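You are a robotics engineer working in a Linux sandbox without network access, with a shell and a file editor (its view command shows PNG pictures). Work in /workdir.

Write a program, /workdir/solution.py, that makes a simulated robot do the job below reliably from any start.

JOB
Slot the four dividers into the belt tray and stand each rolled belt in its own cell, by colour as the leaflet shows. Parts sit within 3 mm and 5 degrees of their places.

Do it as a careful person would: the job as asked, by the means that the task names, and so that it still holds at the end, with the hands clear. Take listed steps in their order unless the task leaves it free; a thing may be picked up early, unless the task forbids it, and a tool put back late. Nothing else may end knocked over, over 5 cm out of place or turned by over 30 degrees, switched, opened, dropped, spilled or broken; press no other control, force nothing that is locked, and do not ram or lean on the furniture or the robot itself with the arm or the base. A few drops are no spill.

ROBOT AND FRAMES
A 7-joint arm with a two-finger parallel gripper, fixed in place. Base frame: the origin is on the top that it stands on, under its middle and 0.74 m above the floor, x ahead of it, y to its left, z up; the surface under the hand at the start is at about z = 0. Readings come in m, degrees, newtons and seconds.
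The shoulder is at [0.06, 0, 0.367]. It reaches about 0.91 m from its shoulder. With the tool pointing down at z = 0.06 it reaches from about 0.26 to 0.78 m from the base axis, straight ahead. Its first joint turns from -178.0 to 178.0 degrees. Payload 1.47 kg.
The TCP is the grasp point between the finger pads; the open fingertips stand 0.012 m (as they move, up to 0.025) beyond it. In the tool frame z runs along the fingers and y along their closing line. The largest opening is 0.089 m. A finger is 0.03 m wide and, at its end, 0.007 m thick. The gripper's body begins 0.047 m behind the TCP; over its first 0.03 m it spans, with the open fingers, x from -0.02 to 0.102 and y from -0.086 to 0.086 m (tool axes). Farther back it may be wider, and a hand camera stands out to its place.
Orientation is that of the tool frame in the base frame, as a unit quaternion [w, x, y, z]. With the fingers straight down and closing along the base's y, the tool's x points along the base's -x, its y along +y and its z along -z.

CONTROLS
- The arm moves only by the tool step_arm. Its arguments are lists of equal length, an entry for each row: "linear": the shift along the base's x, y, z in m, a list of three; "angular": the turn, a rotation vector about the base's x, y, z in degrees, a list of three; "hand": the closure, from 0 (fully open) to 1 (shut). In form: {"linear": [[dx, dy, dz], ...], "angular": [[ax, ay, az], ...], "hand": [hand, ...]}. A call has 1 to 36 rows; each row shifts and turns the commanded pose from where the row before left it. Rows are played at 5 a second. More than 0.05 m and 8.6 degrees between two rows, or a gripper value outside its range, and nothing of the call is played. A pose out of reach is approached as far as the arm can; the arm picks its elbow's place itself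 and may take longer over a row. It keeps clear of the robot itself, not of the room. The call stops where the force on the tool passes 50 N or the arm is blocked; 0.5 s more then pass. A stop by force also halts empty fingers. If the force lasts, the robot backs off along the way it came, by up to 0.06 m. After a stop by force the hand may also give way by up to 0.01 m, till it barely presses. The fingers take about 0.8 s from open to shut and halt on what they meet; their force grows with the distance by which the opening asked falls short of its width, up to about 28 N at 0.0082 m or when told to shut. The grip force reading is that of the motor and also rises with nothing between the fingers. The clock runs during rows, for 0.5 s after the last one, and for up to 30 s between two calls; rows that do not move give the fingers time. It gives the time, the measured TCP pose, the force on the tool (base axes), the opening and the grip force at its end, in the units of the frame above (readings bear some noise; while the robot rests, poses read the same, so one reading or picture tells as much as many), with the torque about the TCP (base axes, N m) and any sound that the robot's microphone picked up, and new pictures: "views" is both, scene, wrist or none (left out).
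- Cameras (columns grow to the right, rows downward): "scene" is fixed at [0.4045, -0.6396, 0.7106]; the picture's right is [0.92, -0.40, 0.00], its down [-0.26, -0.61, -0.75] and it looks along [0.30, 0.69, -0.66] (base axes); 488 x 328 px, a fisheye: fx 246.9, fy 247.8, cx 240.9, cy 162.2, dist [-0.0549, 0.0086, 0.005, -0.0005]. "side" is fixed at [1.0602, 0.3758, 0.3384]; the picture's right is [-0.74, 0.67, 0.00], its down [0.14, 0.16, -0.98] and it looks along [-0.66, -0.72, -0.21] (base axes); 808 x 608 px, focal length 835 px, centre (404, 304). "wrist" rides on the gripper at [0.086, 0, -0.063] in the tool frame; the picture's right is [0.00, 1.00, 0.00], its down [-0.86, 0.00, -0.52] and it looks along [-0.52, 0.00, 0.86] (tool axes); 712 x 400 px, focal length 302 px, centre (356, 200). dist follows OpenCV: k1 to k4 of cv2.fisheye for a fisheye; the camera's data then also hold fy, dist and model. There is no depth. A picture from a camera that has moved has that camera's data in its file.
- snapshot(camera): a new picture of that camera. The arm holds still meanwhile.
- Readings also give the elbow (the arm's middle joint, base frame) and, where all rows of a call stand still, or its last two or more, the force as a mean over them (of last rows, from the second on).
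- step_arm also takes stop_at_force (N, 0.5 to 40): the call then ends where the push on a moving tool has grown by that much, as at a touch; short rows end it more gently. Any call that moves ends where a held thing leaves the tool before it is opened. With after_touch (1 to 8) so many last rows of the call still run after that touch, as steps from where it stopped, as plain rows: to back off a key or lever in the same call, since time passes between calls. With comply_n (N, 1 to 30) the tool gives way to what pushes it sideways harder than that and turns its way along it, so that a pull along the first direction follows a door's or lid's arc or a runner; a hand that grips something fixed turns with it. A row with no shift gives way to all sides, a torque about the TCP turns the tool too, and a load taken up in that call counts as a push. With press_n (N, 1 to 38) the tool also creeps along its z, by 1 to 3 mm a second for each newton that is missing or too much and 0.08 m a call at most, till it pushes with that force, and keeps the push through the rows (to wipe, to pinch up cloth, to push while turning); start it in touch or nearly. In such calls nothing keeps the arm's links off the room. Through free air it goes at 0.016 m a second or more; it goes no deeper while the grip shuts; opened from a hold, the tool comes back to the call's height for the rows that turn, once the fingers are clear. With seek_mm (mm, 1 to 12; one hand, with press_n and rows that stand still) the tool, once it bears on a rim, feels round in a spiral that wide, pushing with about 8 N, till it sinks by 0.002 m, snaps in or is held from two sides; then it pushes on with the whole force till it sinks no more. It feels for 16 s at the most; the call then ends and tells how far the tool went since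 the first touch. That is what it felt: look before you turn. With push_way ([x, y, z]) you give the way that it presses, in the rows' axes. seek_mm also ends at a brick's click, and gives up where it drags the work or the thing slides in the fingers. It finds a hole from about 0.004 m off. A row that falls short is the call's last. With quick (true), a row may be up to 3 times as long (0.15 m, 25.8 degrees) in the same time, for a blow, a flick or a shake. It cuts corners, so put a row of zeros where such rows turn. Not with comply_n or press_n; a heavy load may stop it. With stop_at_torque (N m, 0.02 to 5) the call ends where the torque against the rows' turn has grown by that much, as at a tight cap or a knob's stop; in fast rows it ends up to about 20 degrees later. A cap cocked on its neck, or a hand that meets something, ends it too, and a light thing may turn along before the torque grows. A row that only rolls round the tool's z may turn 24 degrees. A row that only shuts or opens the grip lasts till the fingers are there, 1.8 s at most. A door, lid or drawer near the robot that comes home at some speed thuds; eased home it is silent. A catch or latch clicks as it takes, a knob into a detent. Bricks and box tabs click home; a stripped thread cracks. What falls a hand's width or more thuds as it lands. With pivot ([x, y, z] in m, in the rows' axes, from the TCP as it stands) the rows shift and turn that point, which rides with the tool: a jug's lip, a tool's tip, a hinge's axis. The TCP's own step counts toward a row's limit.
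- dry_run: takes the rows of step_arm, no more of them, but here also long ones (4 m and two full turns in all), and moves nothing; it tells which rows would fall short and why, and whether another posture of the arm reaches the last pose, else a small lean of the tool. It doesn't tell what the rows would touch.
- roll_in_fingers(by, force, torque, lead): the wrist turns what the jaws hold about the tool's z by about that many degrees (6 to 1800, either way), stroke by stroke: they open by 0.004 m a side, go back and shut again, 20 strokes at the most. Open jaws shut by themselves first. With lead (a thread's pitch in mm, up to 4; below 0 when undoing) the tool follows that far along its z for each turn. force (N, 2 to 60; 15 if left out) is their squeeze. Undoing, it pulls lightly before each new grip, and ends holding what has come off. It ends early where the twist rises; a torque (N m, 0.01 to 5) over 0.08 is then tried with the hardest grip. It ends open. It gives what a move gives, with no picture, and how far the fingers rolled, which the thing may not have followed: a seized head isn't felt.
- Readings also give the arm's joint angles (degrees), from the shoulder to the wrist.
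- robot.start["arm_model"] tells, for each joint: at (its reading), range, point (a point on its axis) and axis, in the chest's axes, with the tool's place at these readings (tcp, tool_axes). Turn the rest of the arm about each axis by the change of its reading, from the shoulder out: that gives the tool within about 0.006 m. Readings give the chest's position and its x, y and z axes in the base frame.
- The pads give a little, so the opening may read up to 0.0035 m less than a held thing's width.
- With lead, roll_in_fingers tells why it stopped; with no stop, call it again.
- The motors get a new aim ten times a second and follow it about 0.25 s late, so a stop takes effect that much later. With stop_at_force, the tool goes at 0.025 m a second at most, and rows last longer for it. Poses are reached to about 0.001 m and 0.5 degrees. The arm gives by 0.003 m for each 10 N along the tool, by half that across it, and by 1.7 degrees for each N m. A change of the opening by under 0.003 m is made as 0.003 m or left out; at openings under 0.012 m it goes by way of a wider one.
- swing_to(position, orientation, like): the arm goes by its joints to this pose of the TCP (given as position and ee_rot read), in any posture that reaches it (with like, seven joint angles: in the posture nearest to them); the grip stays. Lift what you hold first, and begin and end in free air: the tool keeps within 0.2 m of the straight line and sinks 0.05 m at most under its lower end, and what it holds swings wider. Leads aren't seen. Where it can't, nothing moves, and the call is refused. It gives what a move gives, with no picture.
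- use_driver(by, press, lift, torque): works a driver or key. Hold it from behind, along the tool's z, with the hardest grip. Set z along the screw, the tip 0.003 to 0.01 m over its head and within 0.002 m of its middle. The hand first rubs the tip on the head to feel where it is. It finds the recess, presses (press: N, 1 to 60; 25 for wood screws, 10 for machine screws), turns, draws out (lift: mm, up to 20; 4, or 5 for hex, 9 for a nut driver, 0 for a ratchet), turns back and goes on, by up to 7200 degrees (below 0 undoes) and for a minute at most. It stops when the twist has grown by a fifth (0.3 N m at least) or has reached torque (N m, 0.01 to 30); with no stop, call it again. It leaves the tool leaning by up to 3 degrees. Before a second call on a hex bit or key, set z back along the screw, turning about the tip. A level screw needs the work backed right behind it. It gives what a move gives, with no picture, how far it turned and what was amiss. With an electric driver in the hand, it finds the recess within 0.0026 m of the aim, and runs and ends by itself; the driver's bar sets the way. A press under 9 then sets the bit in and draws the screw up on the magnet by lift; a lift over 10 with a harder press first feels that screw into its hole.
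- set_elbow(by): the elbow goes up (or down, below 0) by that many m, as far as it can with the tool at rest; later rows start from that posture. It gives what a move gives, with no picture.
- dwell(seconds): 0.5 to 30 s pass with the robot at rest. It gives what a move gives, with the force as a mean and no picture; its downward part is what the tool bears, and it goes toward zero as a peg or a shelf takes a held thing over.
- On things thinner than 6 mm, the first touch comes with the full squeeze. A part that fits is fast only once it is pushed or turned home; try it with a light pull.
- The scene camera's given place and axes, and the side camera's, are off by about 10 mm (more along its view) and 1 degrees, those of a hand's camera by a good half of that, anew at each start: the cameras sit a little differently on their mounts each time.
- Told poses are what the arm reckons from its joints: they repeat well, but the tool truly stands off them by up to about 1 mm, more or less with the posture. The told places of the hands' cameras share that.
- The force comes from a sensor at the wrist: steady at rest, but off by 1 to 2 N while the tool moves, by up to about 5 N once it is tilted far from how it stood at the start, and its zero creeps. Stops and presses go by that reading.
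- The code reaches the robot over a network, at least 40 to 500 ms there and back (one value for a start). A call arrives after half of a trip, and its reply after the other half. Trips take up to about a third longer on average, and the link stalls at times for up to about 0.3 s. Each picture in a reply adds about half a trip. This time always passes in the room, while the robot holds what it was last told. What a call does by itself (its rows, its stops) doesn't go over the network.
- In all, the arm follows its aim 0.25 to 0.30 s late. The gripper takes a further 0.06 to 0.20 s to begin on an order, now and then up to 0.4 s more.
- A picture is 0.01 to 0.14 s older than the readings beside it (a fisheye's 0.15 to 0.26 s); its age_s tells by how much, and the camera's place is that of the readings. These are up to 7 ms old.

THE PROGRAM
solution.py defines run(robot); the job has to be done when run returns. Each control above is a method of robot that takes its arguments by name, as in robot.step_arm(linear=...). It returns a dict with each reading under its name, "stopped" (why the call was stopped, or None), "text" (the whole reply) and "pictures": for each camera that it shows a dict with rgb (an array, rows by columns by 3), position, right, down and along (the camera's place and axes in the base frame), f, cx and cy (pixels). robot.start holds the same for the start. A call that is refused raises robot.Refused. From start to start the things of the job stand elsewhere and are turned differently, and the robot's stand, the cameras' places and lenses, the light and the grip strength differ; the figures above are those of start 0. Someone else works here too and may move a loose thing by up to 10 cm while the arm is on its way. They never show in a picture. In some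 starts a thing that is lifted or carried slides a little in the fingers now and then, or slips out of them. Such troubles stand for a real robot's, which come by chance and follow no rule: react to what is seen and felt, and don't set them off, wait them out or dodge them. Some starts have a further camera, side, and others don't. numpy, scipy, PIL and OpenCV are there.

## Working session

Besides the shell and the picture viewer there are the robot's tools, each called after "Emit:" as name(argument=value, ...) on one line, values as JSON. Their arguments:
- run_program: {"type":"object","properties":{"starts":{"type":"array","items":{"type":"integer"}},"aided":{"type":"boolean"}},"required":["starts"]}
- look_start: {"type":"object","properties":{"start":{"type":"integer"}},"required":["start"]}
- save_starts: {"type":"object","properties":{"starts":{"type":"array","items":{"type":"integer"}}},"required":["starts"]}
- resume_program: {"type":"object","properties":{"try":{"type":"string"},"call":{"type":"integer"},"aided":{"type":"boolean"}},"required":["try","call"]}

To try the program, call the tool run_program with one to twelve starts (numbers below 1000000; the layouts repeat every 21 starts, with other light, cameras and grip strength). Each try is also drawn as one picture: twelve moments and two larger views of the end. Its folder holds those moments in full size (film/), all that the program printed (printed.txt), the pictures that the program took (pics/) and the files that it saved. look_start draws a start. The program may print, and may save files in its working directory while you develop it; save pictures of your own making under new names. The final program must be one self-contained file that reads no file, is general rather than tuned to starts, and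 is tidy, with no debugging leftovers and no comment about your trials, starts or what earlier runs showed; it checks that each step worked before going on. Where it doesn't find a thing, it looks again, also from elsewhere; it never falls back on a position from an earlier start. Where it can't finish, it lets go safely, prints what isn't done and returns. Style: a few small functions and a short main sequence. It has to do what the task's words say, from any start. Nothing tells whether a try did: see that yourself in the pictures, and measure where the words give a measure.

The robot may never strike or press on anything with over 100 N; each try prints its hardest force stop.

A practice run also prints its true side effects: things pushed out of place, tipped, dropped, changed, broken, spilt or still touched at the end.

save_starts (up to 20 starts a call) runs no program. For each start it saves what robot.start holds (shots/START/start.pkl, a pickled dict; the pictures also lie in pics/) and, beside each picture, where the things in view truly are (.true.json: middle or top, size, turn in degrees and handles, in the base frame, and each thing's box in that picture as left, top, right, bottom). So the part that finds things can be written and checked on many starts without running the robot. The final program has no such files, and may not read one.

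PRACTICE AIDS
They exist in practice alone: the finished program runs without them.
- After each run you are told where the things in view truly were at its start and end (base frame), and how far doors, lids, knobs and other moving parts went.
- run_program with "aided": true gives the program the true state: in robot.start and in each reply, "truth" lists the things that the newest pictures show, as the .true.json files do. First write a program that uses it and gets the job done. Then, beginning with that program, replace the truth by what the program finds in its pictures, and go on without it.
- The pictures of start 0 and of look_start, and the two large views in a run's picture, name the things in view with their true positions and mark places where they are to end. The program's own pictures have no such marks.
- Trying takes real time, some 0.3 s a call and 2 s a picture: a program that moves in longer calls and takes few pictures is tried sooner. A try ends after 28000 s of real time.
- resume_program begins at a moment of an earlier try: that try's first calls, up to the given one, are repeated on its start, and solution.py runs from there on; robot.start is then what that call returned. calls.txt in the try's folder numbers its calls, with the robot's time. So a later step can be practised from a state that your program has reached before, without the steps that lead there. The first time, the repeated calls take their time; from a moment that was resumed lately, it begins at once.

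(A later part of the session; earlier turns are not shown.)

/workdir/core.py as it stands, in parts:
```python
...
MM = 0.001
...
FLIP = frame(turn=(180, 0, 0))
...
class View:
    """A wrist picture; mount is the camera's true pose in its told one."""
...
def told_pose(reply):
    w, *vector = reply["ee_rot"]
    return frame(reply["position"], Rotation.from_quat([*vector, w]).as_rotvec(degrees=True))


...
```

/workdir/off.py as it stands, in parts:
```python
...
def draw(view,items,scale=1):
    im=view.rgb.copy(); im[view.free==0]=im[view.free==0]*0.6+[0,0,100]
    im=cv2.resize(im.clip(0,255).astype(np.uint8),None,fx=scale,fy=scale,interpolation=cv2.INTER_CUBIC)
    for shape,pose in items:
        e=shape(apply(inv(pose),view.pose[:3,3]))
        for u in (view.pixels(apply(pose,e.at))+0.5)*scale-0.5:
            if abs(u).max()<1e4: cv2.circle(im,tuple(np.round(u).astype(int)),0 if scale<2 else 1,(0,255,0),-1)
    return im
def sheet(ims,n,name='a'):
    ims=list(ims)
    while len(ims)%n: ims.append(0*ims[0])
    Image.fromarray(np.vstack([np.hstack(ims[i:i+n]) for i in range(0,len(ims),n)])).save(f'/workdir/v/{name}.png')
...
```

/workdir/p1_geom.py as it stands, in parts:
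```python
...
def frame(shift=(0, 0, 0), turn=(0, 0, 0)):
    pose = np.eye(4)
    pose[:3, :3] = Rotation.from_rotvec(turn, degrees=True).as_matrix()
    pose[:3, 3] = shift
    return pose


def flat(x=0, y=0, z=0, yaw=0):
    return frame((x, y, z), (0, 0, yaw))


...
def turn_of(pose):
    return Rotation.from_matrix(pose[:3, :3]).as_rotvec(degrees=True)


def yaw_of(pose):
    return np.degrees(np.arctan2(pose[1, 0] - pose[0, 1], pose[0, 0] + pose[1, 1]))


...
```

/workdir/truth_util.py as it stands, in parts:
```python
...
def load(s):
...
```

```bash
cd /workdir; cat $(ls -d runs/* | tail -1)/trace.txt | cut -c1-190
```

```text
  1     4s   unwind [26.7, -23.3, 1.7, 136.8, 1.0, 41.7, -0.7]
  2     5s find_tray [252.6 370.5 0.0 y-89.4 t0.0]
 17    27s calibrate [255.0 369.6 0.0 y-90.0 t0.0] [ 2.85 -1.02 -2.14] [-0.2   0.06  0.51]
 21    33s leaflet [0.8 34.3 0.0 y0.0 t0.0] ['pur', 'bro', 'red', 'yel', 'whi', 'gre', 'blu']
 21    33s scan lon[  0 140] lef[-290   89] mid[-190   90] rig[-240   90] pur[214  26] bro[-285  -44] red[217 120] yel[240 -54] whi[286 125] gre[302  14] blu-
 24    56s scan lon[  0 140] lef[-290   89] mid[-190   90] rig[-240   90] pur[214  26] bro[-285  -44] red[217 120] yel[240 -54] whi[286 125] gre[302  14] blu[-200  -86]
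 24    56s == PART long divider
 28    63s   measure long divider [0.3 139.9 37.2 y180.0 t0.0] q0.87
 28    63s   plans 4 (7.5 [0.0 0.0 8.0 y0.0 t0.0] l6 seat) (7.5 [-0.0 -0.0 8.0 y180.0 t0.0] l6 seat)
 32    72s   measure long divider [-0.2 140.1 39.6 y-180.0 t0.0] q0.84
 34    76s     play True 6 dz 0.4 [-0.2, -0.2, -0.2] [0.03, -0.03, -0.01] 
 36    80s   picked w 0.006 [0.0, -0.1, -0.4] [26.7, 28.3, 21.4, 125.2, -32.0, 27.3, -16.2]
 40    86s   in_hand d [-1.28  0.25 -0.53] [0.01 5.8  0.15] q0.75
 40    86s   tray True [254.9 369.3 0.1 y-90.0 t0.0] q0.93
 44    92s   settle [-0.24  0.43  0.55]
 45    94s     play True 3 dz 0.8 [0.0, -0.3, -0.2] [0.05, 0.01, 0.0] 
 46    97s     play False 8 dz 16.9 [-0.2, -0.6, 0.9] [-0.15, 0.0, -0.03] stopped in row 9: the force on the tool changed by
 47    98s     play False 8 dz 16.8 [0.0, -0.2, 0.1] [0.08, 0.0, 0.0] stopped in row 3: the force on the tool changed by
 48    99s     play False 8 dz 17.0 [-0.1, -0.3, 0.3] [0.12, -0.01, 0.01] stopped in row 3: the force on the tool changed by
 49   101s     play False 8 dz 16.9 [-0.1, -0.4, 0.9] [-0.01, 0.04, 0.01] stopped in row 3: the force on the tool changed by
 50   102s     play False 8 dz 16.9 [0.0, -0.2, 0.6] [0.13, 0.03, 0.03] stopped in row 3: the force on the tool changed by
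 53   106s   in_hand d [-0.17 -0.09 -0.17] [ 0.   -0.02 -0.07] q0.71
 53   106s   tray True [254.9 369.5 0.1 y-90.0 t0.0] q0.92
 54   107s   settle [-0.01  0.06 -0.43]
 55   109s     play True 3 dz 0.0 [0.0, 1.1, 0.1] [0.03, 0.03, -0.02] 
 56   112s     play False 8 dz 16.7 [0.2, 0.1, 0.8] [-0.14, -0.02, 0.02] stopped in row 9: the force on the tool changed by
 57   114s     play False 8 dz 16.6 [0.3, 0.0, 0.6] [-0.12, 0.04, 0.01] stopped in row 3: the force on the tool changed by
 58   115s     play False 8 dz 16.8 [-0.1, 0.0, 1.6] [0.1, 0.02, -0.01] stopped in row 3: the force on the tool changed by
 59   116s     play False 8 dz 16.7 [0.2, 0.2, 0.0] [0.23, 0.04, 0.0] stopped in row 3: the force on the tool changed by
 60   118s     play False 8 dz 16.7 [0.3, 0.1, 0.1] [-0.02, 0.04, 0.0] stopped in row 3: the force on the tool changed by
 63   121s   in_hand d [-0.12 -0.13 -0.09] [ 0.   -0.04 -0.09] q0.72
 63   121s   tray True [254.9 368.0 0.2 y-90.0 t0.0] q0.92
 67   127s   settle [-0.    0.91  0.03]
 68   129s     play True 3 dz -0.1 [0.0, 0.0, -0.2] [-0.01, 0.01, 0.0] 
 69   132s     play False 8 dz 16.5 [0.0, -0.4, 1.3] [0.27, 0.06, 0.05] stopped in row 9: the force on the tool changed by
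 70   133s     play False 8 dz 16.4 [0.4, -0.2, -0.2] [0.03, 0.06, 0.01] stopped in row 3: the force on the tool changed by
 71   135s     play False 8 dz 16.6 [0.2, -0.1, 0.2] [-0.05, 0.05, -0.01] stopped in row 3: the force on the tool changed by
 72   136s     play False 8 dz 16.5 [0.1, -0.3, 0.4] [0.21, 0.07, 0.03] stopped in row 3: the force on the tool changed by
 73   137s     play False 8 dz 16.5 [0.2, -0.2, 0.1] [-0.1, 0.06, -0.01] stopped in row 3: the force on the tool changed by
 76   141s   in_hand d [-0.07 -0.03  0.05] [-0.    0.31 -0.02] q0.71
 76   141s   tray True [255.0 368.2 -0.0 y-90.0 t0.0] q0.93
 79   146s   settle [-0.08 -0.04 -0.42]
 80   147s     play True 3 dz 0.5 [0.1, 0.0, -0.5] [0.01, 0.02, 0.01] 
 81   150s     play False 8 dz 16.8 [0.4, 0.1, 0.1] [-0.1, 0.02, 0.02] stopped in row 9: the force on the tool changed by
 82   152s     play False 8 dz 16.7 [0.3, -0.1, 0.1] [-0.1, 0.03, 0.0] stopped in row 3: the force on the tool changed by
 83   153s     play False 8 dz 17.0 [0.1, 0.3, -0.1] [-0.03, 0.01, 0.01] stopped in row 3: the force on the tool changed by
 84   154s     play False 8 dz 16.7 [0.0, -0.5, 0.6] [-0.15, -0.01, 0.0] stopped in row 3: the force on the tool changed by
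 85   156s     play False 8 dz 16.7 [0.1, -0.1, -0.3] [0.04, 0.02, 0.0] stopped in row 3: the force on the tool changed by
 88   159s   in_hand d [0.27 0.07 0.16] [0.   0.31 0.01] q0.72
 88   159s   tray True [255.1 367.8 0.2 y-90.1 t0.0] q0.92
 90   162s   settle [-0.12  0.15 -0.24]
 91   164s     play True 3 dz -0.2 [0.1, -0.2, -0.4] [0.04, 0.05, -0.03] 
 92   167s     play False 8 dz 16.5 [-0.3, -0.6, 0.8] [0.07, 0.0, -0.02] stopped in row 9: the force on the tool changed by
 93   168s     play False 8 dz 16.4 [-0.2, -0.8, 0.7] [-0.13, 0.01, -0.04] stopped in row 3: the force on the tool changed by
 94   169s     play False 8 dz 16.6 [-0.1, -0.5, -0.3] [0.09, 0.0, -0.02] stopped in row 3: the force on the tool changed by
 95   171s     play False 8 dz 16.5 [0.1, -0.4, -0.4] [0.1, 0.01, 0.0] stopped in row 3: the force on the tool changed by
 96   172s     play False 8 dz 16.5 [0.2, -0.5, 0.0] [0.07, 0.03, 0.0] stopped in row 3: the force on the tool changed by
 99   176s   in_hand d [-0.02 -0.01  0.01] [ 0.    0.15 -0.02] q0.75
 99   176s   tray True [255.0 368.0 0.0 y-90.0 t0.0] q0.92
103   182s   settle [-0.18 -0.43  0.09]
104   184s     play True 3 dz 0.3 [0.1, -0.6, -0.7] [0.11, 0.01, 0.01] 
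105   186s     play False 8 dz 16.8 [-0.5, -0.7, 1.2] [-0.18, -0.01, -0.03] stopped in row 9: the force on the tool changed by
106   188s     play False 8 dz 16.7 [-0.3, -0.4, 0.1] [-0.07, -0.01, -0.03] stopped in row 3: the force on the tool changed by
107   189s     play False 8 dz 16.9 [-0.1, -0.5, 0.1] [0.07, 0.0, 0.01] stopped in row 3: the force on the tool changed by
108   190s     play False 8 dz 16.8 [0.3, -0.1, -0.6] [0.03, 0.02, 0.0] stopped in row 3: the force on the tool changed by
109   192s     play False 8 dz 16.8 [0.1, -0.3, -0.3] [0.03, 0.01, 0.01] stopped in row 3: the force on the tool changed by
112   195s   in_hand d [0.15 0.02 0.1 ] [ 0.    0.49 -0.03] q0.72
112   195s   tray True [255.5 367.9 0.1 y-90.0 t0.0] q0.93
114   198s   settle [-0.02 -0.18  0.3 ]
115   200s     play True 3 dz -0.3 [0.0, -0.1, -0.6] [0.02, -0.01, 0.01] 
116   203s     play False 8 dz 16.8 [-0.1, -0.4, 0.9] [-0.11, -0.02, 0.01] stopped in row 8: the force on the tool changed by
117   204s     play False 8 dz 16.6 [-0.1, -0.4, 0.6] [-0.15, -0.01, 0.0] stopped in row 4: the force on the tool changed by
118   206s     play False 8 dz 16.8 [-0.2, -0.3, 0.6] [-0.14, 0.03, -0.04] stopped in row 3: the force on the tool changed by
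119   207s     play False 8 dz 16.9 [-0.2, 0.0, 0.9] [-0.09, 0.0, -0.02] stopped in row 3: the force on the tool changed by
120   208s     play False 8 dz 16.7 [-0.6, -0.7, 2.2] [0.0, 0.06, 0.01] stopped in row 3: the force on the tool changed by
123   212s   in_hand d [0.2  0.03 0.17] [ 0.   -0.58 -0.01] q0.76
123   212s   tray True [255.2 367.7 0.1 y-90.0 t0.0] q0.92
125   215s   settle [ 0.1  -0.13  0.49]
126   217s     play False 3 dz 1.9 [0.1, 0.9, -0.6] [0.03, -0.02, 0.02] stopped in row 6: the force on the tool changed by
129   221s   in_hand d [0.09 0.04 0.08] [ 0.   -0.04 -0.02] q0.73
129   221s   tray True [255.4 366.2 0.1 y-89.9 t0.0] q0.92
132   225s   settle [ 0.08  0.05 -0.08]
133   227s     play True 3 dz 0.3 [-0.2, -0.1, -0.6] [0.01, 0.01, -0.04] 
134   229s     play False 8 dz 17.0 [0.0, -0.1, -0.2] [-0.02, 0.01, -0.01] stopped in row 8: the force on the tool changed by
135   231s     play False 8 dz 16.9 [-0.3, -0.6, 0.9] [-0.22, 0.02, -0.06] stopped in row 3: the force on the tool changed by
136   232s     play False 8 dz 17.1 [-0.3, -0.7, 0.9] [-0.19, -0.02, -0.02] stopped in row 3: the force on the tool changed by
137   233s     play False 8 dz 17.0 [-0.5, -0.5, 0.9] [-0.24, -0.02, -0.05] stopped in row 3: the force on the tool changed by
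138   235s     play False 8 dz 17.0 [-0.1, -0.2, -0.1] [-0.03, 0.0, -0.01] stopped in row 3: the force on the tool changed by
141   238s   in_hand d [-0.48 -0.07 -0.32] [ 0.    0.26 -0.01] q0.75
141   238s   tray True [255.5 366.3 0.1 y-89.9 t0.0] q0.92
144   243s   settle [ 0.18 -0.12  0.18]
145   245s     play False 3 dz 2.0 [0.2, 0.9, -0.7] [0.05, 0.02, 0.01] stopped in row 5: the force on the tool changed by
148   248s   in_hand d [-0.02  0.   -0.03] [0.   0.14 0.01] q0.74
148   248s   tray True [255.6 365.4 0.2 y-89.9 t0.0] q0.92
152   254s   settle [-0.34  0.04  0.67]
153   256s     play True 3 dz 0.4 [0.1, 0.0, -0.9] [0.01, 0.0, 0.0] 
154   258s     play False 8 dz 16.9 [-0.1, -0.3, 0.8] [-0.21, 0.0, -0.01] stopped in row 9: the force on the tool changed by
155   260s     play False 8 dz 16.8 [-0.2, -0.4, 0.5] [-0.11, -0.02, -0.01] stopped in row 3: the force on the tool changed by
156   261s     play False 8 dz 17.0 [-0.2, 0.2, -0.1] [-0.08, -0.01, -0.02] stopped in row 3: the force on the tool changed by
157   262s     play False 8 dz 16.9 [0.0, -0.1, 0.1] [0.17, 0.01, 0.01] stopped in row 3: the force on the tool changed by
158   264s     play False 8 dz 16.9 [0.1, -0.3, 0.1] [0.14, 0.06, 0.04] stopped in row 3: the force on the tool changed by
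161   268s   in_hand d [0.28 0.06 0.19] [-0.   -0.01  0.04] q0.75
161   268s   tray True [255.7 365.2 0.1 y-89.9 t0.0] q0.92
163   270s   settle [-0.18  0.04 -0.6 ]
164   272s     play True 3 dz -0.4 [0.2, 0.0, -0.6] [0.01, 0.01, 0.02] 
165   275s     play False 8 dz 16.6 [0.1, 0.1, 0.5] [-0.22, 0.02, 0.0] stopped in row 9: the force on the tool changed by
166   277s     play False 8 dz 16.1 [-0.2, -0.7, 0.6] [-0.18, 0.03, -0.03] stopped in row 3: the force on the tool changed by
167   278s     play False 8 dz 16.3 [0.2, 0.0, -0.9] [0.01, 0.03, 0.01] stopped in row 3: the force on the tool changed by
168   279s     play False 8 dz 16.1 [-0.3, -0.6, 0.9] [-0.27, 0.03, -0.02] stopped in row 3: the force on the tool changed by
169   281s     play False 8 dz 15.9 [0.0, -0.1, -1.3] [0.03, 0.0, 0.0] stopped in row 3: the force on the tool changed by
172   285s   in_hand d [0.25 0.01 0.14] [ 0.    0.27 -0.02] q0.76
172   285s   tray True [255.5 365.3 0.1 y-89.9 t0.0] q0.91
175   289s   settle [-0.1  -0.22  0.74]
176   291s     play True 3 dz 0.4 [0.0, 0.1, -0.8] [0.0, -0.01, 0.01] 
177   293s     play False 8 dz 17.0 [-0.3, -0.5, 0.4] [-0.03, 0.0, -0.01] stopped in row 8: the force on the tool changed by
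178   295s     play False 8 dz 16.9 [-0.1, 0.1, -0.8] [-0.01, -0.02, -0.01] stopped in row 3: the force on the tool changed by
179   296s     play False 8 dz 17.1 [-0.2, -0.3, 0.6] [-0.26, 0.02, -0.04] stopped in row 3: the force on the tool changed by
180   297s     play False 8 dz 17.0 [0.0, -0.1, -1.0] [0.04, -0.01, 0.0] stopped in row 3: the force on the tool changed by
181   299s     play False 8 dz 17.0 [0.1, -0.2, -0.7] [0.08, 0.02, 0.03] stopped in row 3: the force on the tool changed by
184   302s   in_hand d [-0.12  0.02 -2.54] [ 0.   -0.29 -0.01] q0.75
184   302s   tray True [255.4 365.3 0.1 y-90.0 t0.0] q0.92
186   306s   settle [-0.02  0.2   0.3 ]
187   307s     play True 3 dz -0.5 [-0.1, -0.1, -1.0] [0.02, -0.02, 0.0] 
188   310s     play False 8 dz 16.9 [-0.3, -0.3, -0.3] [0.16, 0.04, -0.02] stopped in row 9: the force on the tool changed by
189   311s     play False 8 dz 16.8 [0.0, -0.5, -0.5] [0.12, 0.0, 0.02] stopped in row 3: the force on the tool changed by
190   313s     play False 8 dz 17.0 [-0.1, -0.8, 0.3] [0.24, 0.0, 0.02] stopped in row 3: the force on the tool changed by
191   314s     play False 8 dz 16.9 [-0.2, -0.6, 0.0] [0.16, -0.01, 0.0] stopped in row 3: the force on the tool changed by
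192   315s     play False 8 dz 16.9 [-0.3, -0.8, 0.1] [0.2, -0.02, 0.02] stopped in row 3: the force on the tool changed by
193   317s   TROUBLE in slot_in : the long divider doesn't go in
195   324s   in_hand d [-0.11 -0.02 -0.09] [ 0.    0.53 -0.01] q0.75
195   324s   tray True [255.6 366.0 0.2 y-89.9 t0.0] q0.88
198   328s   settle [-0.06 -0.24  0.73]
199   330s     play False 3 dz 2.9 [-0.2, -0.5, -1.1] [0.0, -0.03, 0.01] stopped in row 4: the force on the tool changed by
202   333s   in_hand d [-0.02  0.01 -0.05] [ 0.    0.16 -0.01] q0.74
202   333s   tray True [255.6 366.8 0.3 y-90.0 t0.0] q0.89
203   335s   settle [-0.16 -0.05 -0.1 ]
204   337s     play False 3 dz 1.1 [0.1, -0.5, -1.2] [-0.03, 0.01, 0.02] stopped in row 5: the force on the tool changed by
207   341s   in_hand d [-0.01 -0.03 -0.03] [0.   0.08 0.  ] q0.74
207   341s   tray True [255.5 367.5 0.2 y-90.0 t0.0] q0.90
211   346s   settle [-0.37  0.45 -0.31]
212   348s     play True 3 dz -0.5 [-0.2, -1.2, -0.7] [0.02, -0.03, 0.02] 
213   351s     play False 8 dz 16.8 [-0.2, -1.7, 0.1] [0.13, -0.06, -0.01] stopped in row 9: the force on the tool changed by
214   352s     play False 8 dz 16.5 [-0.3, -1.1, -0.2] [0.12, -0.02, 0.02] stopped in row 3: the force on the tool changed by
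215   354s     play False 8 dz 16.8 [-0.3, -0.6, -0.5] [0.09, -0.01, 0.03] stopped in row 3: the force on the tool changed by
216   355s     play False 8 dz 16.6 [-0.3, -0.1, 1.0] [-0.24, 0.01, -0.02] stopped in row 3: the force on the tool changed by
217   357s     play False 8 dz 16.6 [-0.1, -0.2, -0.9] [0.03, -0.02, 0.0] stopped in row 4: the force on the tool changed by
220   360s   in_hand d [0.23 0.01 0.33] [-0.    0.47  0.02] q0.74
220   360s   tray True [255.6 369.1 0.1 y-90.0 t0.0] q0.88
224   366s   settle [ 0.    0.11 -0.56]
225   368s     play True 3 dz 0.3 [0.0, -0.2, -1.0] [0.02, 0.01, 0.01] 
226   371s     play False 8 dz 15.7 [-0.1, -0.1, -1.0] [0.01, -0.04, 0.0] stopped in row 9: the force on the tool changed by
227   372s     play False 8 dz 15.6 [-0.2, 0.4, 0.0] [0.14, -0.05, -0.01] stopped in row 4: the force on the tool changed by
228   374s     play False 8 dz 15.9 [-0.2, -0.4, 0.2] [0.11, -0.01, 0.03] stopped in row 4: the force on the tool changed by
229   375s     play False 8 dz 15.7 [-0.1, -0.6, -0.3] [0.13, -0.01, 0.02] stopped in row 3: the force on the tool changed by
230   376s     play False 8 dz 15.7 [-0.2, -0.5, -0.4] [0.14, 0.0, 0.03] stopped in row 3: the force on the tool changed by
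233   380s   in_hand d [0.81 0.04 1.5 ] [ 0.  -0.2  0. ] q0.75
233   380s   tray True [255.6 368.9 0.1 y-90.0 t0.0] q0.90
234   382s   settle [-0.1   0.08  0.05]
235   384s     play True 3 dz -0.2 [-0.2, -0.3, -1.1] [0.03, -0.03, 0.01] 
236   386s     play False 8 dz 17.3 [-0.2, -0.2, -0.1] [-0.03, 0.0, -0.01] stopped in row 9: the force on the tool changed by
237   388s     play False 8 dz 17.2 [-0.3, -0.5, -0.2] [-0.11, -0.02, -0.02] stopped in row 3: the force on the tool changed by
238   389s     play False 8 dz 17.4 [-0.1, -0.3, -0.6] [0.1, -0.01, 0.02] stopped in row 3: the force on the tool changed by
239   390s     play False 8 dz 17.3 [-0.1, 0.0, -0.3] [0.11, -0.02, 0.02] stopped in row 3: the force on the tool changed by
< truncated lines 165-174 >
... force on the tool changed by
256   415s   in_hand d [0.01 0.01 0.02] [ 0.   -0.04 -0.02] q0.73
256   415s   tray True [255.8 371.6 0.1 y-90.0 t0.0] q0.89
260   421s   settle [-0.42  0.75  0.17]
261   423s     play True 3 dz -0.6 [0.1, -0.3, -0.7] [0.05, 0.0, 0.0] 
262   425s     play False 8 dz 17.2 [-0.2, 0.2, -0.4] [-0.08, -0.03, 0.01] stopped in row 8: the force on the tool changed by
263   426s     play False 8 dz 17.1 [-0.4, -0.5, 1.0] [-0.03, 0.0, -0.01] stopped in row 3: the force on the tool changed by
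264   428s     play False 8 dz 17.3 [0.1, -0.2, -1.1] [0.03, 0.0, 0.0] stopped in row 3: the force on the tool changed by
265   429s     play False 8 dz 17.2 [0.1, 0.1, -0.7] [0.04, 0.0, -0.01] stopped in row 3: the force on the tool changed by
266   431s     play False 8 dz 17.2 [0.3, 0.1, -0.7] [0.0, 0.05, -0.01] stopped in row 3: the force on the tool changed by
269   435s   in_hand d [-0.16  0.06 -0.08] [ 0.   -0.53 -0.03] q0.75
269   435s   tray True [255.9 372.0 0.4 y-90.0 t0.0] q0.88
273   440s   settle [0.33 0.52 0.57]
274   442s     play True 3 dz -0.1 [0.1, -0.9, -0.8] [0.09, 0.0, -0.01] 
275   445s     play False 8 dz 17.1 [0.2, -0.6, 0.0] [0.04, 0.03, 0.0] stopped in row 8: the force on the tool changed by
276   446s     play False 8 dz 17.0 [0.0, -0.2, 0.3] [-0.09, 0.03, -0.03] stopped in row 3: the force on the tool changed by
277   448s     play False 8 dz 17.2 [0.1, -0.2, -0.6] [0.03, 0.0, 0.0] stopped in row 3: the force on the tool changed by
278   449s     play False 8 dz 17.1 [0.0, -0.2, 0.0] [0.15, 0.03, 0.02] stopped in row 3: the force on the tool changed by
279   450s     play False 8 dz 17.1 [-0.3, -1.1, 1.5] [-0.01, 0.04, -0.04] stopped in row 3: the force on the tool changed by
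282   454s   in_hand d [-0.07 -0.02 -0.05] [ 0.    0.18 -0.03] q0.73
282   454s   tray True [256.1 375.1 0.2 y-90.1 t0.0] q0.87
286   460s   settle [ 0.85  0.1  -1.05]
287   462s     play True 3 dz 0.3 [0.1, -0.7, -0.3] [0.01, 0.04, 0.02] 
288   464s     play False 8 dz 17.1 [0.4, -1.0, -0.2] [0.04, 0.04, -0.01] stopped in row 8: the force on the tool changed by
289   465s     play False 8 dz 17.0 [0.1, -0.8, -0.4] [0.08, 0.04, 0.02] stopped in row 3: the force on the tool changed by
290   467s     play False 8 dz 17.2 [0.1, -0.1, -0.9] [0.01, 0.01, 0.0] stopped in row 3: the force on the tool changed by
291   468s     play False 8 dz 17.1 [0.2, -0.5, -0.5] [0.01, 0.03, 0.0] stopped in row 3: the force on the tool changed by
292   470s     play False 8 dz 17.0 [-0.1, -0.6, 0.7] [-0.19, 0.03, -0.01] stopped in row 3: the force on the tool changed by
295   473s   in_hand d [0.01 0.04 0.02] [ 0.    0.02 -0.  ] q0.75
295   473s   tray True [255.8 376.5 0.2 y-90.1 t0.0] q0.89
297   476s   settle [-0.1  -0.16 -0.16]
298   478s     play True 3 dz 0.4 [0.3, -1.1, -0.6] [0.03, 0.06, 0.01] 
299   480s     play False 8 dz 17.0 [0.1, -0.6, 0.2] [-0.08, 0.02, 0.0] stopped in row 8: the force on the tool changed by
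300   482s     play False 8 dz 16.9 [0.0, -0.9, -0.1] [0.09, 0.02, 0.01] stopped in row 3: the force on the tool changed by
301   483s     play False 8 dz 17.1 [0.1, -0.7, -0.4] [0.09, 0.03, 0.02] stopped in row 3: the force on the tool changed by
302   485s     play False 8 dz 17.0 [-0.1, -0.6, -0.5] [0.12, 0.01, 0.01] stopped in row 3: the force on the tool changed by
303   486s     play False 8 dz 17.0 [0.0, -0.7, 0.0] [-0.09, 0.04, -0.02] stopped in row 3: the force on the tool changed by
306   490s   in_hand d [0.06 0.06 0.05] [ 0.   -0.26 -0.03] q0.75
306   490s   tray True [256.1 379.5 0.2 y-90.2 t0.0] q0.89
310   495s   settle [-0.37 -0.44 -0.02]
311   497s     play True 3 dz 0.3 [-0.1, -0.1, -0.7] [0.01, -0.01, 0.0] 
312   500s     play False 8 dz 17.0 [0.0, -0.2, -0.5] [0.12, 0.01, 0.01] stopped in row 9: the force on the tool changed by
313   502s     play False 8 dz 16.9 [-0.2, -0.3, -0.3] [0.16, 0.0, 0.02] stopped in row 3: the force on the tool changed by
314   503s     play False 8 dz 17.1 [0.1, -0.2, -1.0] [0.02, 0.01, -0.01] stopped in row 3: the force on the tool changed by
315   504s     play False 8 dz 17.1 [-0.2, -0.1, -0.2] [0.07, -0.01, -0.02] stopped in row 3: the force on the tool changed by
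316   506s     play False 8 dz 17.1 [0.2, -0.4, -0.5] [0.07, 0.01, -0.02] stopped in row 3: the force on the tool changed by
319   509s   in_hand d [-0.02 -0.03  0.06] [ 0.    0.06 -0.02] q0.74
319   509s   tray True [256.1 379.4 0.4 y-90.2 t0.0] q0.88
322   514s   settle [-0.22 -0.08  0.25]
323   516s     play True 3 dz 0.2 [-0.1, -0.9, -0.6] [0.06, -0.02, 0.02] 
324   518s     play False 8 dz 16.9 [0.5, -0.4, -0.9] [0.05, 0.08, -0.01] stopped in row 8: the force on the tool changed by
325   520s     play False 8 dz 16.7 [0.0, 0.0, -0.2] [-0.01, 0.0, 0.01] stopped in row 3: the force on the tool changed by
326   521s     play False 8 dz 16.9 [0.0, 0.2, 0.7] [-0.22, 0.02, -0.02] stopped in row 3: the force on the tool changed by
327   522s     play False 8 dz 16.8 [-0.1, -0.7, 1.1] [-0.19, 0.0, -0.02] stopped in row 3: the force on the tool changed by
328   524s     play False 8 dz 16.8 [-0.1, -0.1, -0.4] [0.06, -0.02, 0.0] stopped in row 3: the force on the tool changed by
331   527s   in_hand d [ 0.   -0.03  0.03] [0.   0.06 0.03] q0.74
331   527s   tray True [256.2 383.0 0.2 y-90.2 t0.0] q0.87
334   532s   settle [-0.04 -0.03 -0.32]
335   534s     play True 3 dz -0.2 [0.2, -0.1, -0.7] [0.01, 0.04, 0.0] 
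336   536s     play False 8 dz 17.1 [0.0, -0.2, 0.3] [-0.02, 0.02, -0.01] stopped in row 9: the force on the tool changed by
337   538s     play False 8 dz 17.0 [0.2, -0.1, -0.6] [0.02, 0.02, -0.01] stopped in row 4: the force on the tool changed by
338   539s     play False 8 dz 17.2 [0.3, 0.2, 0.0] [0.11, 0.05, 0.0] stopped in row 3: the force on the tool changed by
339   541s     play False 8 dz 17.1 [0.0, 0.2, -0.1] [0.08, -0.01, -0.01] stopped in row 3: the force on the tool changed by
340   542s     play False 8 dz 17.3 [-0.1, -0.1, 0.5] [0.14, 0.0, 0.01] stopped in row 4: the force on the tool changed by
343   546s   in_hand d [-0.04 -0.07 -0.02] [-0.    0.18  0.04] q0.74
343   546s   tray True [256.3 383.4 0.3 y-90.3 t0.0] q0.89
347   552s   settle [ 0.2  -0.24  0.29]
348   553s     play False 3 dz 3.7 [-0.4, -1.2, -0.4] [0.06, -0.02, 0.04] stopped in row 4: the force on the tool changed by
349   554s   TROUBLE in slot_in : the long divider doesn't go in
351   557s   in_hand d [ 0.   -0.02  0.  ] [0.   0.03 0.02] q0.72
351   557s   tray True [256.4 383.9 0.1 y-90.3 t0.0] q0.90
355   562s   settle [-0.21 -0.66 -0.9 ]
356   564s     play True 3 dz -0.6 [0.2, -0.2, -0.7] [0.02, 0.03, 0.0] 
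357   567s     play False 8 dz 16.9 [0.2, -0.2, 0.0] [0.11, 0.03, -0.01] stopped in row 9: the force on the tool changed by
358   568s     play False 8 dz 17.0 [0.1, -0.4, 0.6] [0.16, 0.04, 0.01] stopped in row 4: the force on the tool changed by
359   570s     play False 8 dz 17.0 [0.0, -0.4, 0.7] [0.14, 0.02, 0.01] stopped in row 4: the force on the tool changed by
360   572s     play False 8 dz 16.8 [0.1, -0.2, 0.4] [0.11, 0.02, 0.02] stopped in row 4: the force on the tool changed by
361   573s     play False 8 dz 16.9 [0.2, -0.6, 0.3] [0.12, 0.01, -0.01] stopped in row 4: the force on the tool changed by
364   576s   in_hand d [ 0.22 -0.01  0.08] [ 0.   0.3 -0. ] q0.73
364   576s   tray True [256.3 384.2 0.1 y-90.3 t0.0] q0.88
368   582s   settle [ 0.07  0.27 -0.19]
369   584s     play True 3 dz 0.5 [0.2, 0.1, -0.6] [-0.02, 0.03, 0.0] 
370   588s     play True 8 dz 3.3 [-0.2, -1.3, 6.5] [0.24, 0.02, -0.04] 
380   605s   tray True [256.3 383.7 0.3 y-90.2 t0.0] q0.86
380   605s   inspect long divider [-0.26 -0.39  0.42] [-0.48  0.12 -0.02] q0.82 ok
380   605s == PART left short divider
385   611s   measure left short divider [-276.4 88.5 39.2 y90.3 t0.0] q0.97
385   611s   plans 5 (0.0 [17.5 0.0 11.0 y-0.0 t15.0] l0 seat) (1.5 [-24.0 -0.0 8.0 y180.0 t0.0] l0 seat)
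390   622s   measure left short divider [-276.5 87.7 39.2 y90.2 t0.0] q0.96
392   626s     play True 6 dz 0.6 [0.8, 0.0, -0.3] [0.01, 0.1, 0.0] 
394   629s   picked w 0.006 [0.4, -0.3, -1.0] [85.2, 71.2, -33.7, 52.5, 20.4, 57.1, 63.4]
399   636s   in_hand d [ 0.81 -0.03  0.06] [ 0.    0.25 -0.  ] q0.94
399   636s   tray True [255.8 383.7 0.4 y-90.3 t0.0] q0.84
403   642s   settle [ 0.08 -0.42 -0.03]
404   644s     play True 3 dz 0.2 [0.3, -0.3, -0.7] [0.05, 0.02, 0.01] 
405   647s     play False 8 dz 3.3 [0.3, -0.2, 0.2] [0.06, 0.0, 0.01] stopped in row 14: the force on the tool changed b
418   665s   tray True [256.3 383.6 0.2 y-90.3 t0.0] q0.88
418   665s   inspect left short divider [-0.01 -0.    0.17] [-0.5   0.06 -0.21] q0.93 ok
418   665s == PART middle short divider
423   671s   measure middle short divider [-176.5 88.6 39.1 y90.3 t0.0] q0.97
423   671s   plans 4 (0.0 [17.5 0.0 11.0 y-0.0 t15.0] l0 seat) (0.0 [-17.5 -0.0 11.0 y180.0 t15.0] l0 seat)
427   681s   measure middle short divider [-176.8 88.0 39.3 y90.3 t0.0] q0.96
429   685s     play True 6 dz -0.1 [0.6, -0.5, -0.6] [0.09, 0.05, 0.02] 
431   688s   picked w 0.006 [0.3, -0.5, -0.8] [94.4, 53.0, -36.0, 91.8, 22.2, 38.3, 54.5]
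437   696s   in_hand d [ 0.15 -0.04  0.05] [ 0.    0.36 -0.  ] q0.91
437   696s   tray True [255.9 383.6 0.1 y-90.3 t0.0] q0.83
441   701s   settle [-0.1  -0.13 -0.11]
442   703s     play True 3 dz 0.0 [0.4, -0.5, -0.7] [0.1, 0.04, 0.01] 
443   708s     play False 8 dz 3.6 [0.3, -0.7, -0.8] [0.05, 0.01, 0.0] stopped in row 15: the force on the tool changed b
453   722s   tray True [256.6 383.7 0.3 y-90.2 t0.0] q0.85
453   722s   inspect middle short divider [-0.15  0.26  0.34] [-0.49 -0.04  0.06] q0.92 ok
453   722s == PART right short divider
458   729s   measure right short divider [-226.3 88.3 38.9 y90.3 t0.0] q0.97
458   729s   plans 4 (0.0 [17.5 0.0 11.0 y-0.0 t15.0] l0 seat) (0.0 [-17.5 -0.0 11.0 y180.0 t15.0] l0 seat)
462   739s   measure right short divider [-226.5 87.6 38.8 y90.2 t0.0] q0.97
464   743s     play True 6 dz -0.5 [0.2, -0.6, -1.0] [0.09, -0.01, 0.01] 
466   746s   picked w 0.006 [0.5, -0.5, -1.3] [94.4, 63.1, -40.8, 75.4, 29.0, 47.8, 54.6]
472   755s   in_hand d [-0.18 -0.02  0.14] [ 0.    0.07 -0.  ] q0.96
472   755s   tray True [256.1 383.7 0.0 y-90.3 t0.0] q0.80
475   759s   settle [-0.14 -0.09  0.25]
476   761s     play True 3 dz -0.2 [0.0, 0.1, -1.1] [0.1, 0.01, 0.03] 
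477   765s     play False 8 dz 3.0 [0.2, -0.7, -0.6] [0.11, 0.01, 0.02] stopped in row 15: the force on the tool changed b
487   780s   tray True [256.2 383.7 0.5 y-90.1 t0.0] q0.85
487   780s   inspect right short divider [ 0.26 -0.11  0.16] [-0.6   0.01 -0.09] q0.95 ok
487   780s == PART purple belt
492   786s   measure purple belt [226.8 26.7 45.5 y-148.1 t0.0] q0.84
492   786s   plans 8 (0.9 [0.0 0.0 14.1 y-26.0 t0.0] l0 seat) (0.9 [-0.0 -0.0 14.1 y154.0 t0.0] l0 seat)
496   793s   measure purple belt [226.9 26.4 45.5 y-148.4 t0.0] q0.83
498   798s     play True 6 dz 0.1 [0.3, -0.5, -1.1] [0.08, 0.05, 0.01] 
500   802s   picked w 0.0463 [0.2, -0.8, -1.9] [48.6, -5.7, -15.0, 169.0, -4.8, 16.6, -57.3]
504   808s   in_hand d [ 0.58  0.81 -0.42] [-0.04  0.19  0.6 ] q0.85
504   808s   tray True [256.8 383.7 0.1 y-90.2 t0.0] q0.76
506   811s     play True 4 dz -0.3 [0.5, -0.7, -1.7] [0.12, 0.06, 0.0] 
507   812s     play True 4 dz -0.1 [0.4, -0.5, -1.6] [0.08, 0.08, 0.0] 
517   829s   tray True [256.7 383.7 0.2 y-90.2 t0.0] q0.80
517   829s   measure purple belt [-102.9 34.3 51.8 y-59.2 t0.0] q0.92
517   829s   inspect purple belt [0.23 0.43 0.33] [-0.01 -0.    1.68] q0.91 ok
517   829s == PART brown belt
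522   835s   measure brown belt [-271.0 -46.9 45.8 y-34.9 t0.0] q0.89
522   835s   plans 8 (0.9 [0.0 0.0 14.1 y-26.0 t0.0] l0 seat) (0.9 [-0.0 -0.0 14.1 y154.0 t0.0] l0 seat)
526   843s   measure brown belt [-271.4 -46.9 45.8 y-34.6 t0.0] q0.81
528   847s     play True 6 dz 0.3 [0.2, -0.8, -0.5] [0.11, 0.04, 0.0] 
530   851s   picked w 0.0463 [0.5, -0.9, -1.8] [75.3, 55.5, 2.6, 69.6, -2.4, 55.0, -131.0]
534   857s   in_hand d [ 0.08  1.02 -0.37] [0.   0.15 2.4 ] q0.77
534   857s   tray True [256.3 383.5 0.3 y-90.2 t0.0] q0.78
536   860s     play True 4 dz 0.1 [0.5, -0.7, -1.5] [0.1, 0.09, 0.0] 
537   862s     play True 4 dz -0.4 [0.8, -0.9, -1.4] [0.14, 0.1, 0.01] 
547   878s   tray True [256.5 383.7 0.1 y-90.2 t0.0] q0.80
547   878s   measure brown belt [-34.0 34.2 51.9 y-61.8 t0.0] q0.91
547   878s   inspect brown belt [0.32 0.25 0.24] [-0.03  0.15 -0.7 ] q0.88 ok
547   878s == PART red belt
552   885s   measure red belt [229.6 119.3 45.9 y-92.8 t0.0] q0.91
552   885s   plans 8 (0.9 [0.0 0.0 14.1 y-26.0 t0.0] l0 seat) (1.2 [0.0 0.0 14.1 y-11.0 t0.0] l0 seat)
557   894s   measure red belt [229.5 119.7 45.9 y-92.8 t0.0] q0.86
559   899s     play True 6 dz 0.2 [0.3, -0.7, -0.6] [0.11, 0.05, 0.01] 
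561   903s   picked w 0.0468 [0.4, -0.9, -1.5] [35.2, 6.5, -8.8, 153.6, 3.0, 20.0, -127.3]
565   908s   in_hand d [ 0.23  0.85 -0.63] [ 0.17  0.02 -4.64] q0.73
565   908s   tray True [256.2 383.6 0.2 y-90.2 t0.0] q0.75
567   911s     play True 4 dz 0.3 [0.5, -0.7, -1.2] [0.1, 0.08, 0.0] 
568   913s     play True 4 dz -0.3 [0.6, -0.8, -1.3] [0.12, 0.1, 0.0] 
578   929s   tray True [256.3 383.6 0.0 y-90.2 t0.0] q0.82
578   929s   measure red belt [34.8 34.4 52.0 y-55.7 t0.0] q0.92
578   929s   inspect red belt [0.13 0.2  0.25] [ 0.05 -0.06  5.42] q0.90 OFF
583   935s   measure red belt [35.0 34.6 52.0 y-56.0 t0.0] q0.87
583   935s   plans 0
586   942s   unwind [61.4, -23.3, 1.4, 136.8, 0.8, 41.5, -0.7]
586   942s   TROUBLE in travel : the hand can't get there
590   949s   measure red belt [35.1 34.7 52.0 y-56.2 t0.0] q0.88
590   949s   plans 0
593   955s   unwind [60.8, -23.4, 1.8, 136.8, 1.5, 41.6, -1.1]
593   955s   TROUBLE in travel : the hand can't get there
597   960s   measure red belt [34.9 34.6 52.0 y-56.2 t0.0] q0.88
597   960s   plans 0
600   967s   unwind [61.1, -23.3, 1.7, 136.7, 1.1, 41.7, -0.9]
600   967s   TROUBLE in travel : the hand can't get there
604   972s   measure red belt [35.0 34.5 52.0 y-56.0 t0.0] q0.87
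604   972s   plans 0
607   978s   unwind [61.5, -23.3, 1.3, 136.8, 0.7, 41.6, -0.4]
607   978s   TROUBLE in travel : the hand can't get there
611   984s   measure red belt [35.2 34.4 52.0 y-56.1 t0.0] q0.90
611   984s   plans 0
614   990s   unwind [60.7, -23.3, 2.0, 136.7, 1.3, 41.6, -1.0]
614   990s   TROUBLE in travel : the hand can't get there
618   995s   measure red belt [35.1 34.3 52.0 y-55.9 t0.0] q0.87
618   995s   plans 0
621  1001s   unwind [60.4, -23.5, 2.4, 136.9, 1.3, 41.5, -0.9]
621  1001s   TROUBLE in travel : the hand can't get there
625  1007s   measure red belt [35.0 34.6 52.0 y-55.9 t0.0] q0.90
625  1007s   plans 0
628  1013s   unwind [60.4, -23.3, 2.3, 136.7, 1.4, 41.7, -0.7]
628  1013s   TROUBLE in travel : the hand can't get there
628  1013s   TROUBLE in put_home : the red belt doesn't sit in its place
628  1013s cpu 42
```

```bash
cd /workdir
python3 - <<'E'
from off import *
log=pickle.load(open('runs/010_start1/log.pkl','rb'))
for i in (35,36,40,44,45,46,47,53,55,56,63,69,198,199,203,204,286,287,288,295,368,369,370):
    r=log[i][2]; T={t['name']:t for t in r.get('truth',[])}
    d=T.get('long divider',{}); print(i,r['position'],turn_of(told_pose(r)@FLIP@flat(yaw=-yaw_of(told_pose(r)@FLIP))),round(yaw_of(told_pose(r)@FLIP),1),r['gripper_width'],d.get('centre'),d.get('yaw'),d.get('tilt'),d.get('foot_top_z'),T.get('belt tray',{}).get('centre'))
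ims=[]
for i in (40,364):
    v=View(log[i][2],frame((2.85*MM,-1.02*MM,-2.14*MM),(-.2,.06,.51))); ims.append(draw(v,[]))
sheet(ims,2)
E
```

```text
35 [0.3926, 0.37, 0.0477] [ 0.25 -5.91  0.  ] 90.1 0.006 [0.395, 0.37, 0.025] -90.0 6 [0.011, 0.039] [0.255, 0.37, 0.028]
36 [0.3884, 0.3693, 0.0973] [ 0.16 -6.    0.  ] 90.0 0.006 [0.391, 0.369, 0.075] -90.0 6 [0.061, 0.089] [0.255, 0.37, 0.028]
40 [0.255, 0.3697, 0.1031] [ 0.16 -0.    0.  ] 90.0 0.006 [0.255, 0.37, 0.08] -90.0 0 [0.066, 0.095] [0.255, 0.37, 0.028]
44 [0.2549, 0.3701, 0.0843] [ 5.76 -0.08  0.  ] 90.0 0.006 [0.255, 0.372, 0.062] -90.0 5 [0.035, 0.089] [0.255, 0.37, 0.028]
45 [0.2547, 0.3699, 0.0796] [ 5.68 -0.16  0.  ] 90.0 0.006 [0.255, 0.372, 0.057] -90.0 5 [0.03, 0.084] [0.255, 0.37, 0.028]
46 [0.2554, 0.3693, 0.0677] [ 5.92 -0.24  0.  ] 90.0 0.006 [0.255, 0.372, 0.045] -90.0 6 [0.017, 0.073] [0.255, 0.37, 0.028]
47 [0.2553, 0.3693, 0.0677] [ 5.92 -0.24  0.  ] 90.0 0.006 [0.255, 0.372, 0.045] -90.0 6 [0.017, 0.073] [0.255, 0.37, 0.028]
53 [0.2548, 0.3697, 0.1032] [ 5.75  0.22 -0.  ] 89.6 0.006 [0.255, 0.372, 0.081] -90.0 6 [0.053, 0.109] [0.255, 0.37, 0.028]
55 [0.2547, 0.3706, 0.0789] [5.67 0.3  0.  ] 89.6 0.006 [0.255, 0.373, 0.057] -90.0 6 [0.029, 0.085] [0.255, 0.37, 0.028]
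56 [0.2542, 0.3706, 0.0676] [5.75 0.23 0.  ] 89.8 0.006 [0.254, 0.373, 0.045] -90.0 6 [0.017, 0.073] [0.255, 0.369, 0.028]
63 [0.2554, 0.3695, 0.1037] [ 5.6  -0.07  0.  ] 90.2 0.006 [0.256, 0.372, 0.081] -90.0 6 [0.053, 0.109] [0.255, 0.369, 0.028]
69 [0.2543, 0.3701, 0.0676] [ 5.76 -0.07 -0.  ] 90.2 0.006 [0.254, 0.372, 0.045] -90.0 6 [0.017, 0.073] [0.255, 0.369, 0.028]
198 [0.2554, 0.3657, 0.0869] [-6.9   0.23  0.  ] -89.8 0.006 [0.255, 0.364, 0.062] 90.0 6 [0.034, 0.09] [0.256, 0.366, 0.028]
199 [0.2557, 0.366, 0.0841] [-6.98  0.15  0.  ] -89.8 0.006 [0.256, 0.364, 0.059] 90.0 6 [0.031, 0.087] [0.256, 0.367, 0.028]
203 [0.2553, 0.3667, 0.0862] [-7.7 -0.1 -0. ] -89.8 0.006 [0.255, 0.365, 0.061] 90.0 7 [0.031, 0.091] [0.256, 0.367, 0.028]
204 [0.2551, 0.3664, 0.0824] [-7.7 -0.1 -0. ] -89.8 0.006 [0.255, 0.364, 0.057] 90.0 7 [0.028, 0.087] [0.256, 0.367, 0.028]
286 [0.2561, 0.3753, 0.0835] [-7.3  -0.33 -0.  ] -89.9 0.006 [0.256, 0.373, 0.06] 90.0 6 [0.032, 0.089] [0.256, 0.375, 0.028]
287 [0.2553, 0.3753, 0.0798] [-7.14 -0.34 -0.  ] -89.8 0.006 [0.256, 0.373, 0.056] 90.0 6 [0.028, 0.084] [0.256, 0.376, 0.028]
288 [0.2555, 0.3751, 0.0686] [-7.3  -0.33 -0.  ] -89.9 0.006 [0.256, 0.372, 0.045] 90.0 6 [0.017, 0.073] [0.256, 0.376, 0.028]
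295 [0.2556, 0.3759, 0.1049] [-7.38  0.23 -0.  ] -89.8 0.006 [0.256, 0.373, 0.082] 90.0 6 [0.053, 0.11] [0.256, 0.376, 0.028]
368 [0.2562, 0.3855, 0.084] [-8.03  0.26  0.  ] -90.2 0.006 [0.256, 0.383, 0.061] 90.0 6 [0.032, 0.09] [0.256, 0.384, 0.028]
369 [0.2561, 0.3855, 0.0797] [-8.03  0.26  0.  ] -90.2 0.006 [0.256, 0.382, 0.057] 90.0 6 [0.027, 0.086] [0.256, 0.384, 0.028]
370 [0.2565, 0.3863, 0.0545] [-7.54  0.26  0.  ] -90.2 0.006 [0.256, 0.384, 0.031] 90.0 0 [0.017, 0.045] [0.256, 0.384, 0.028]
```

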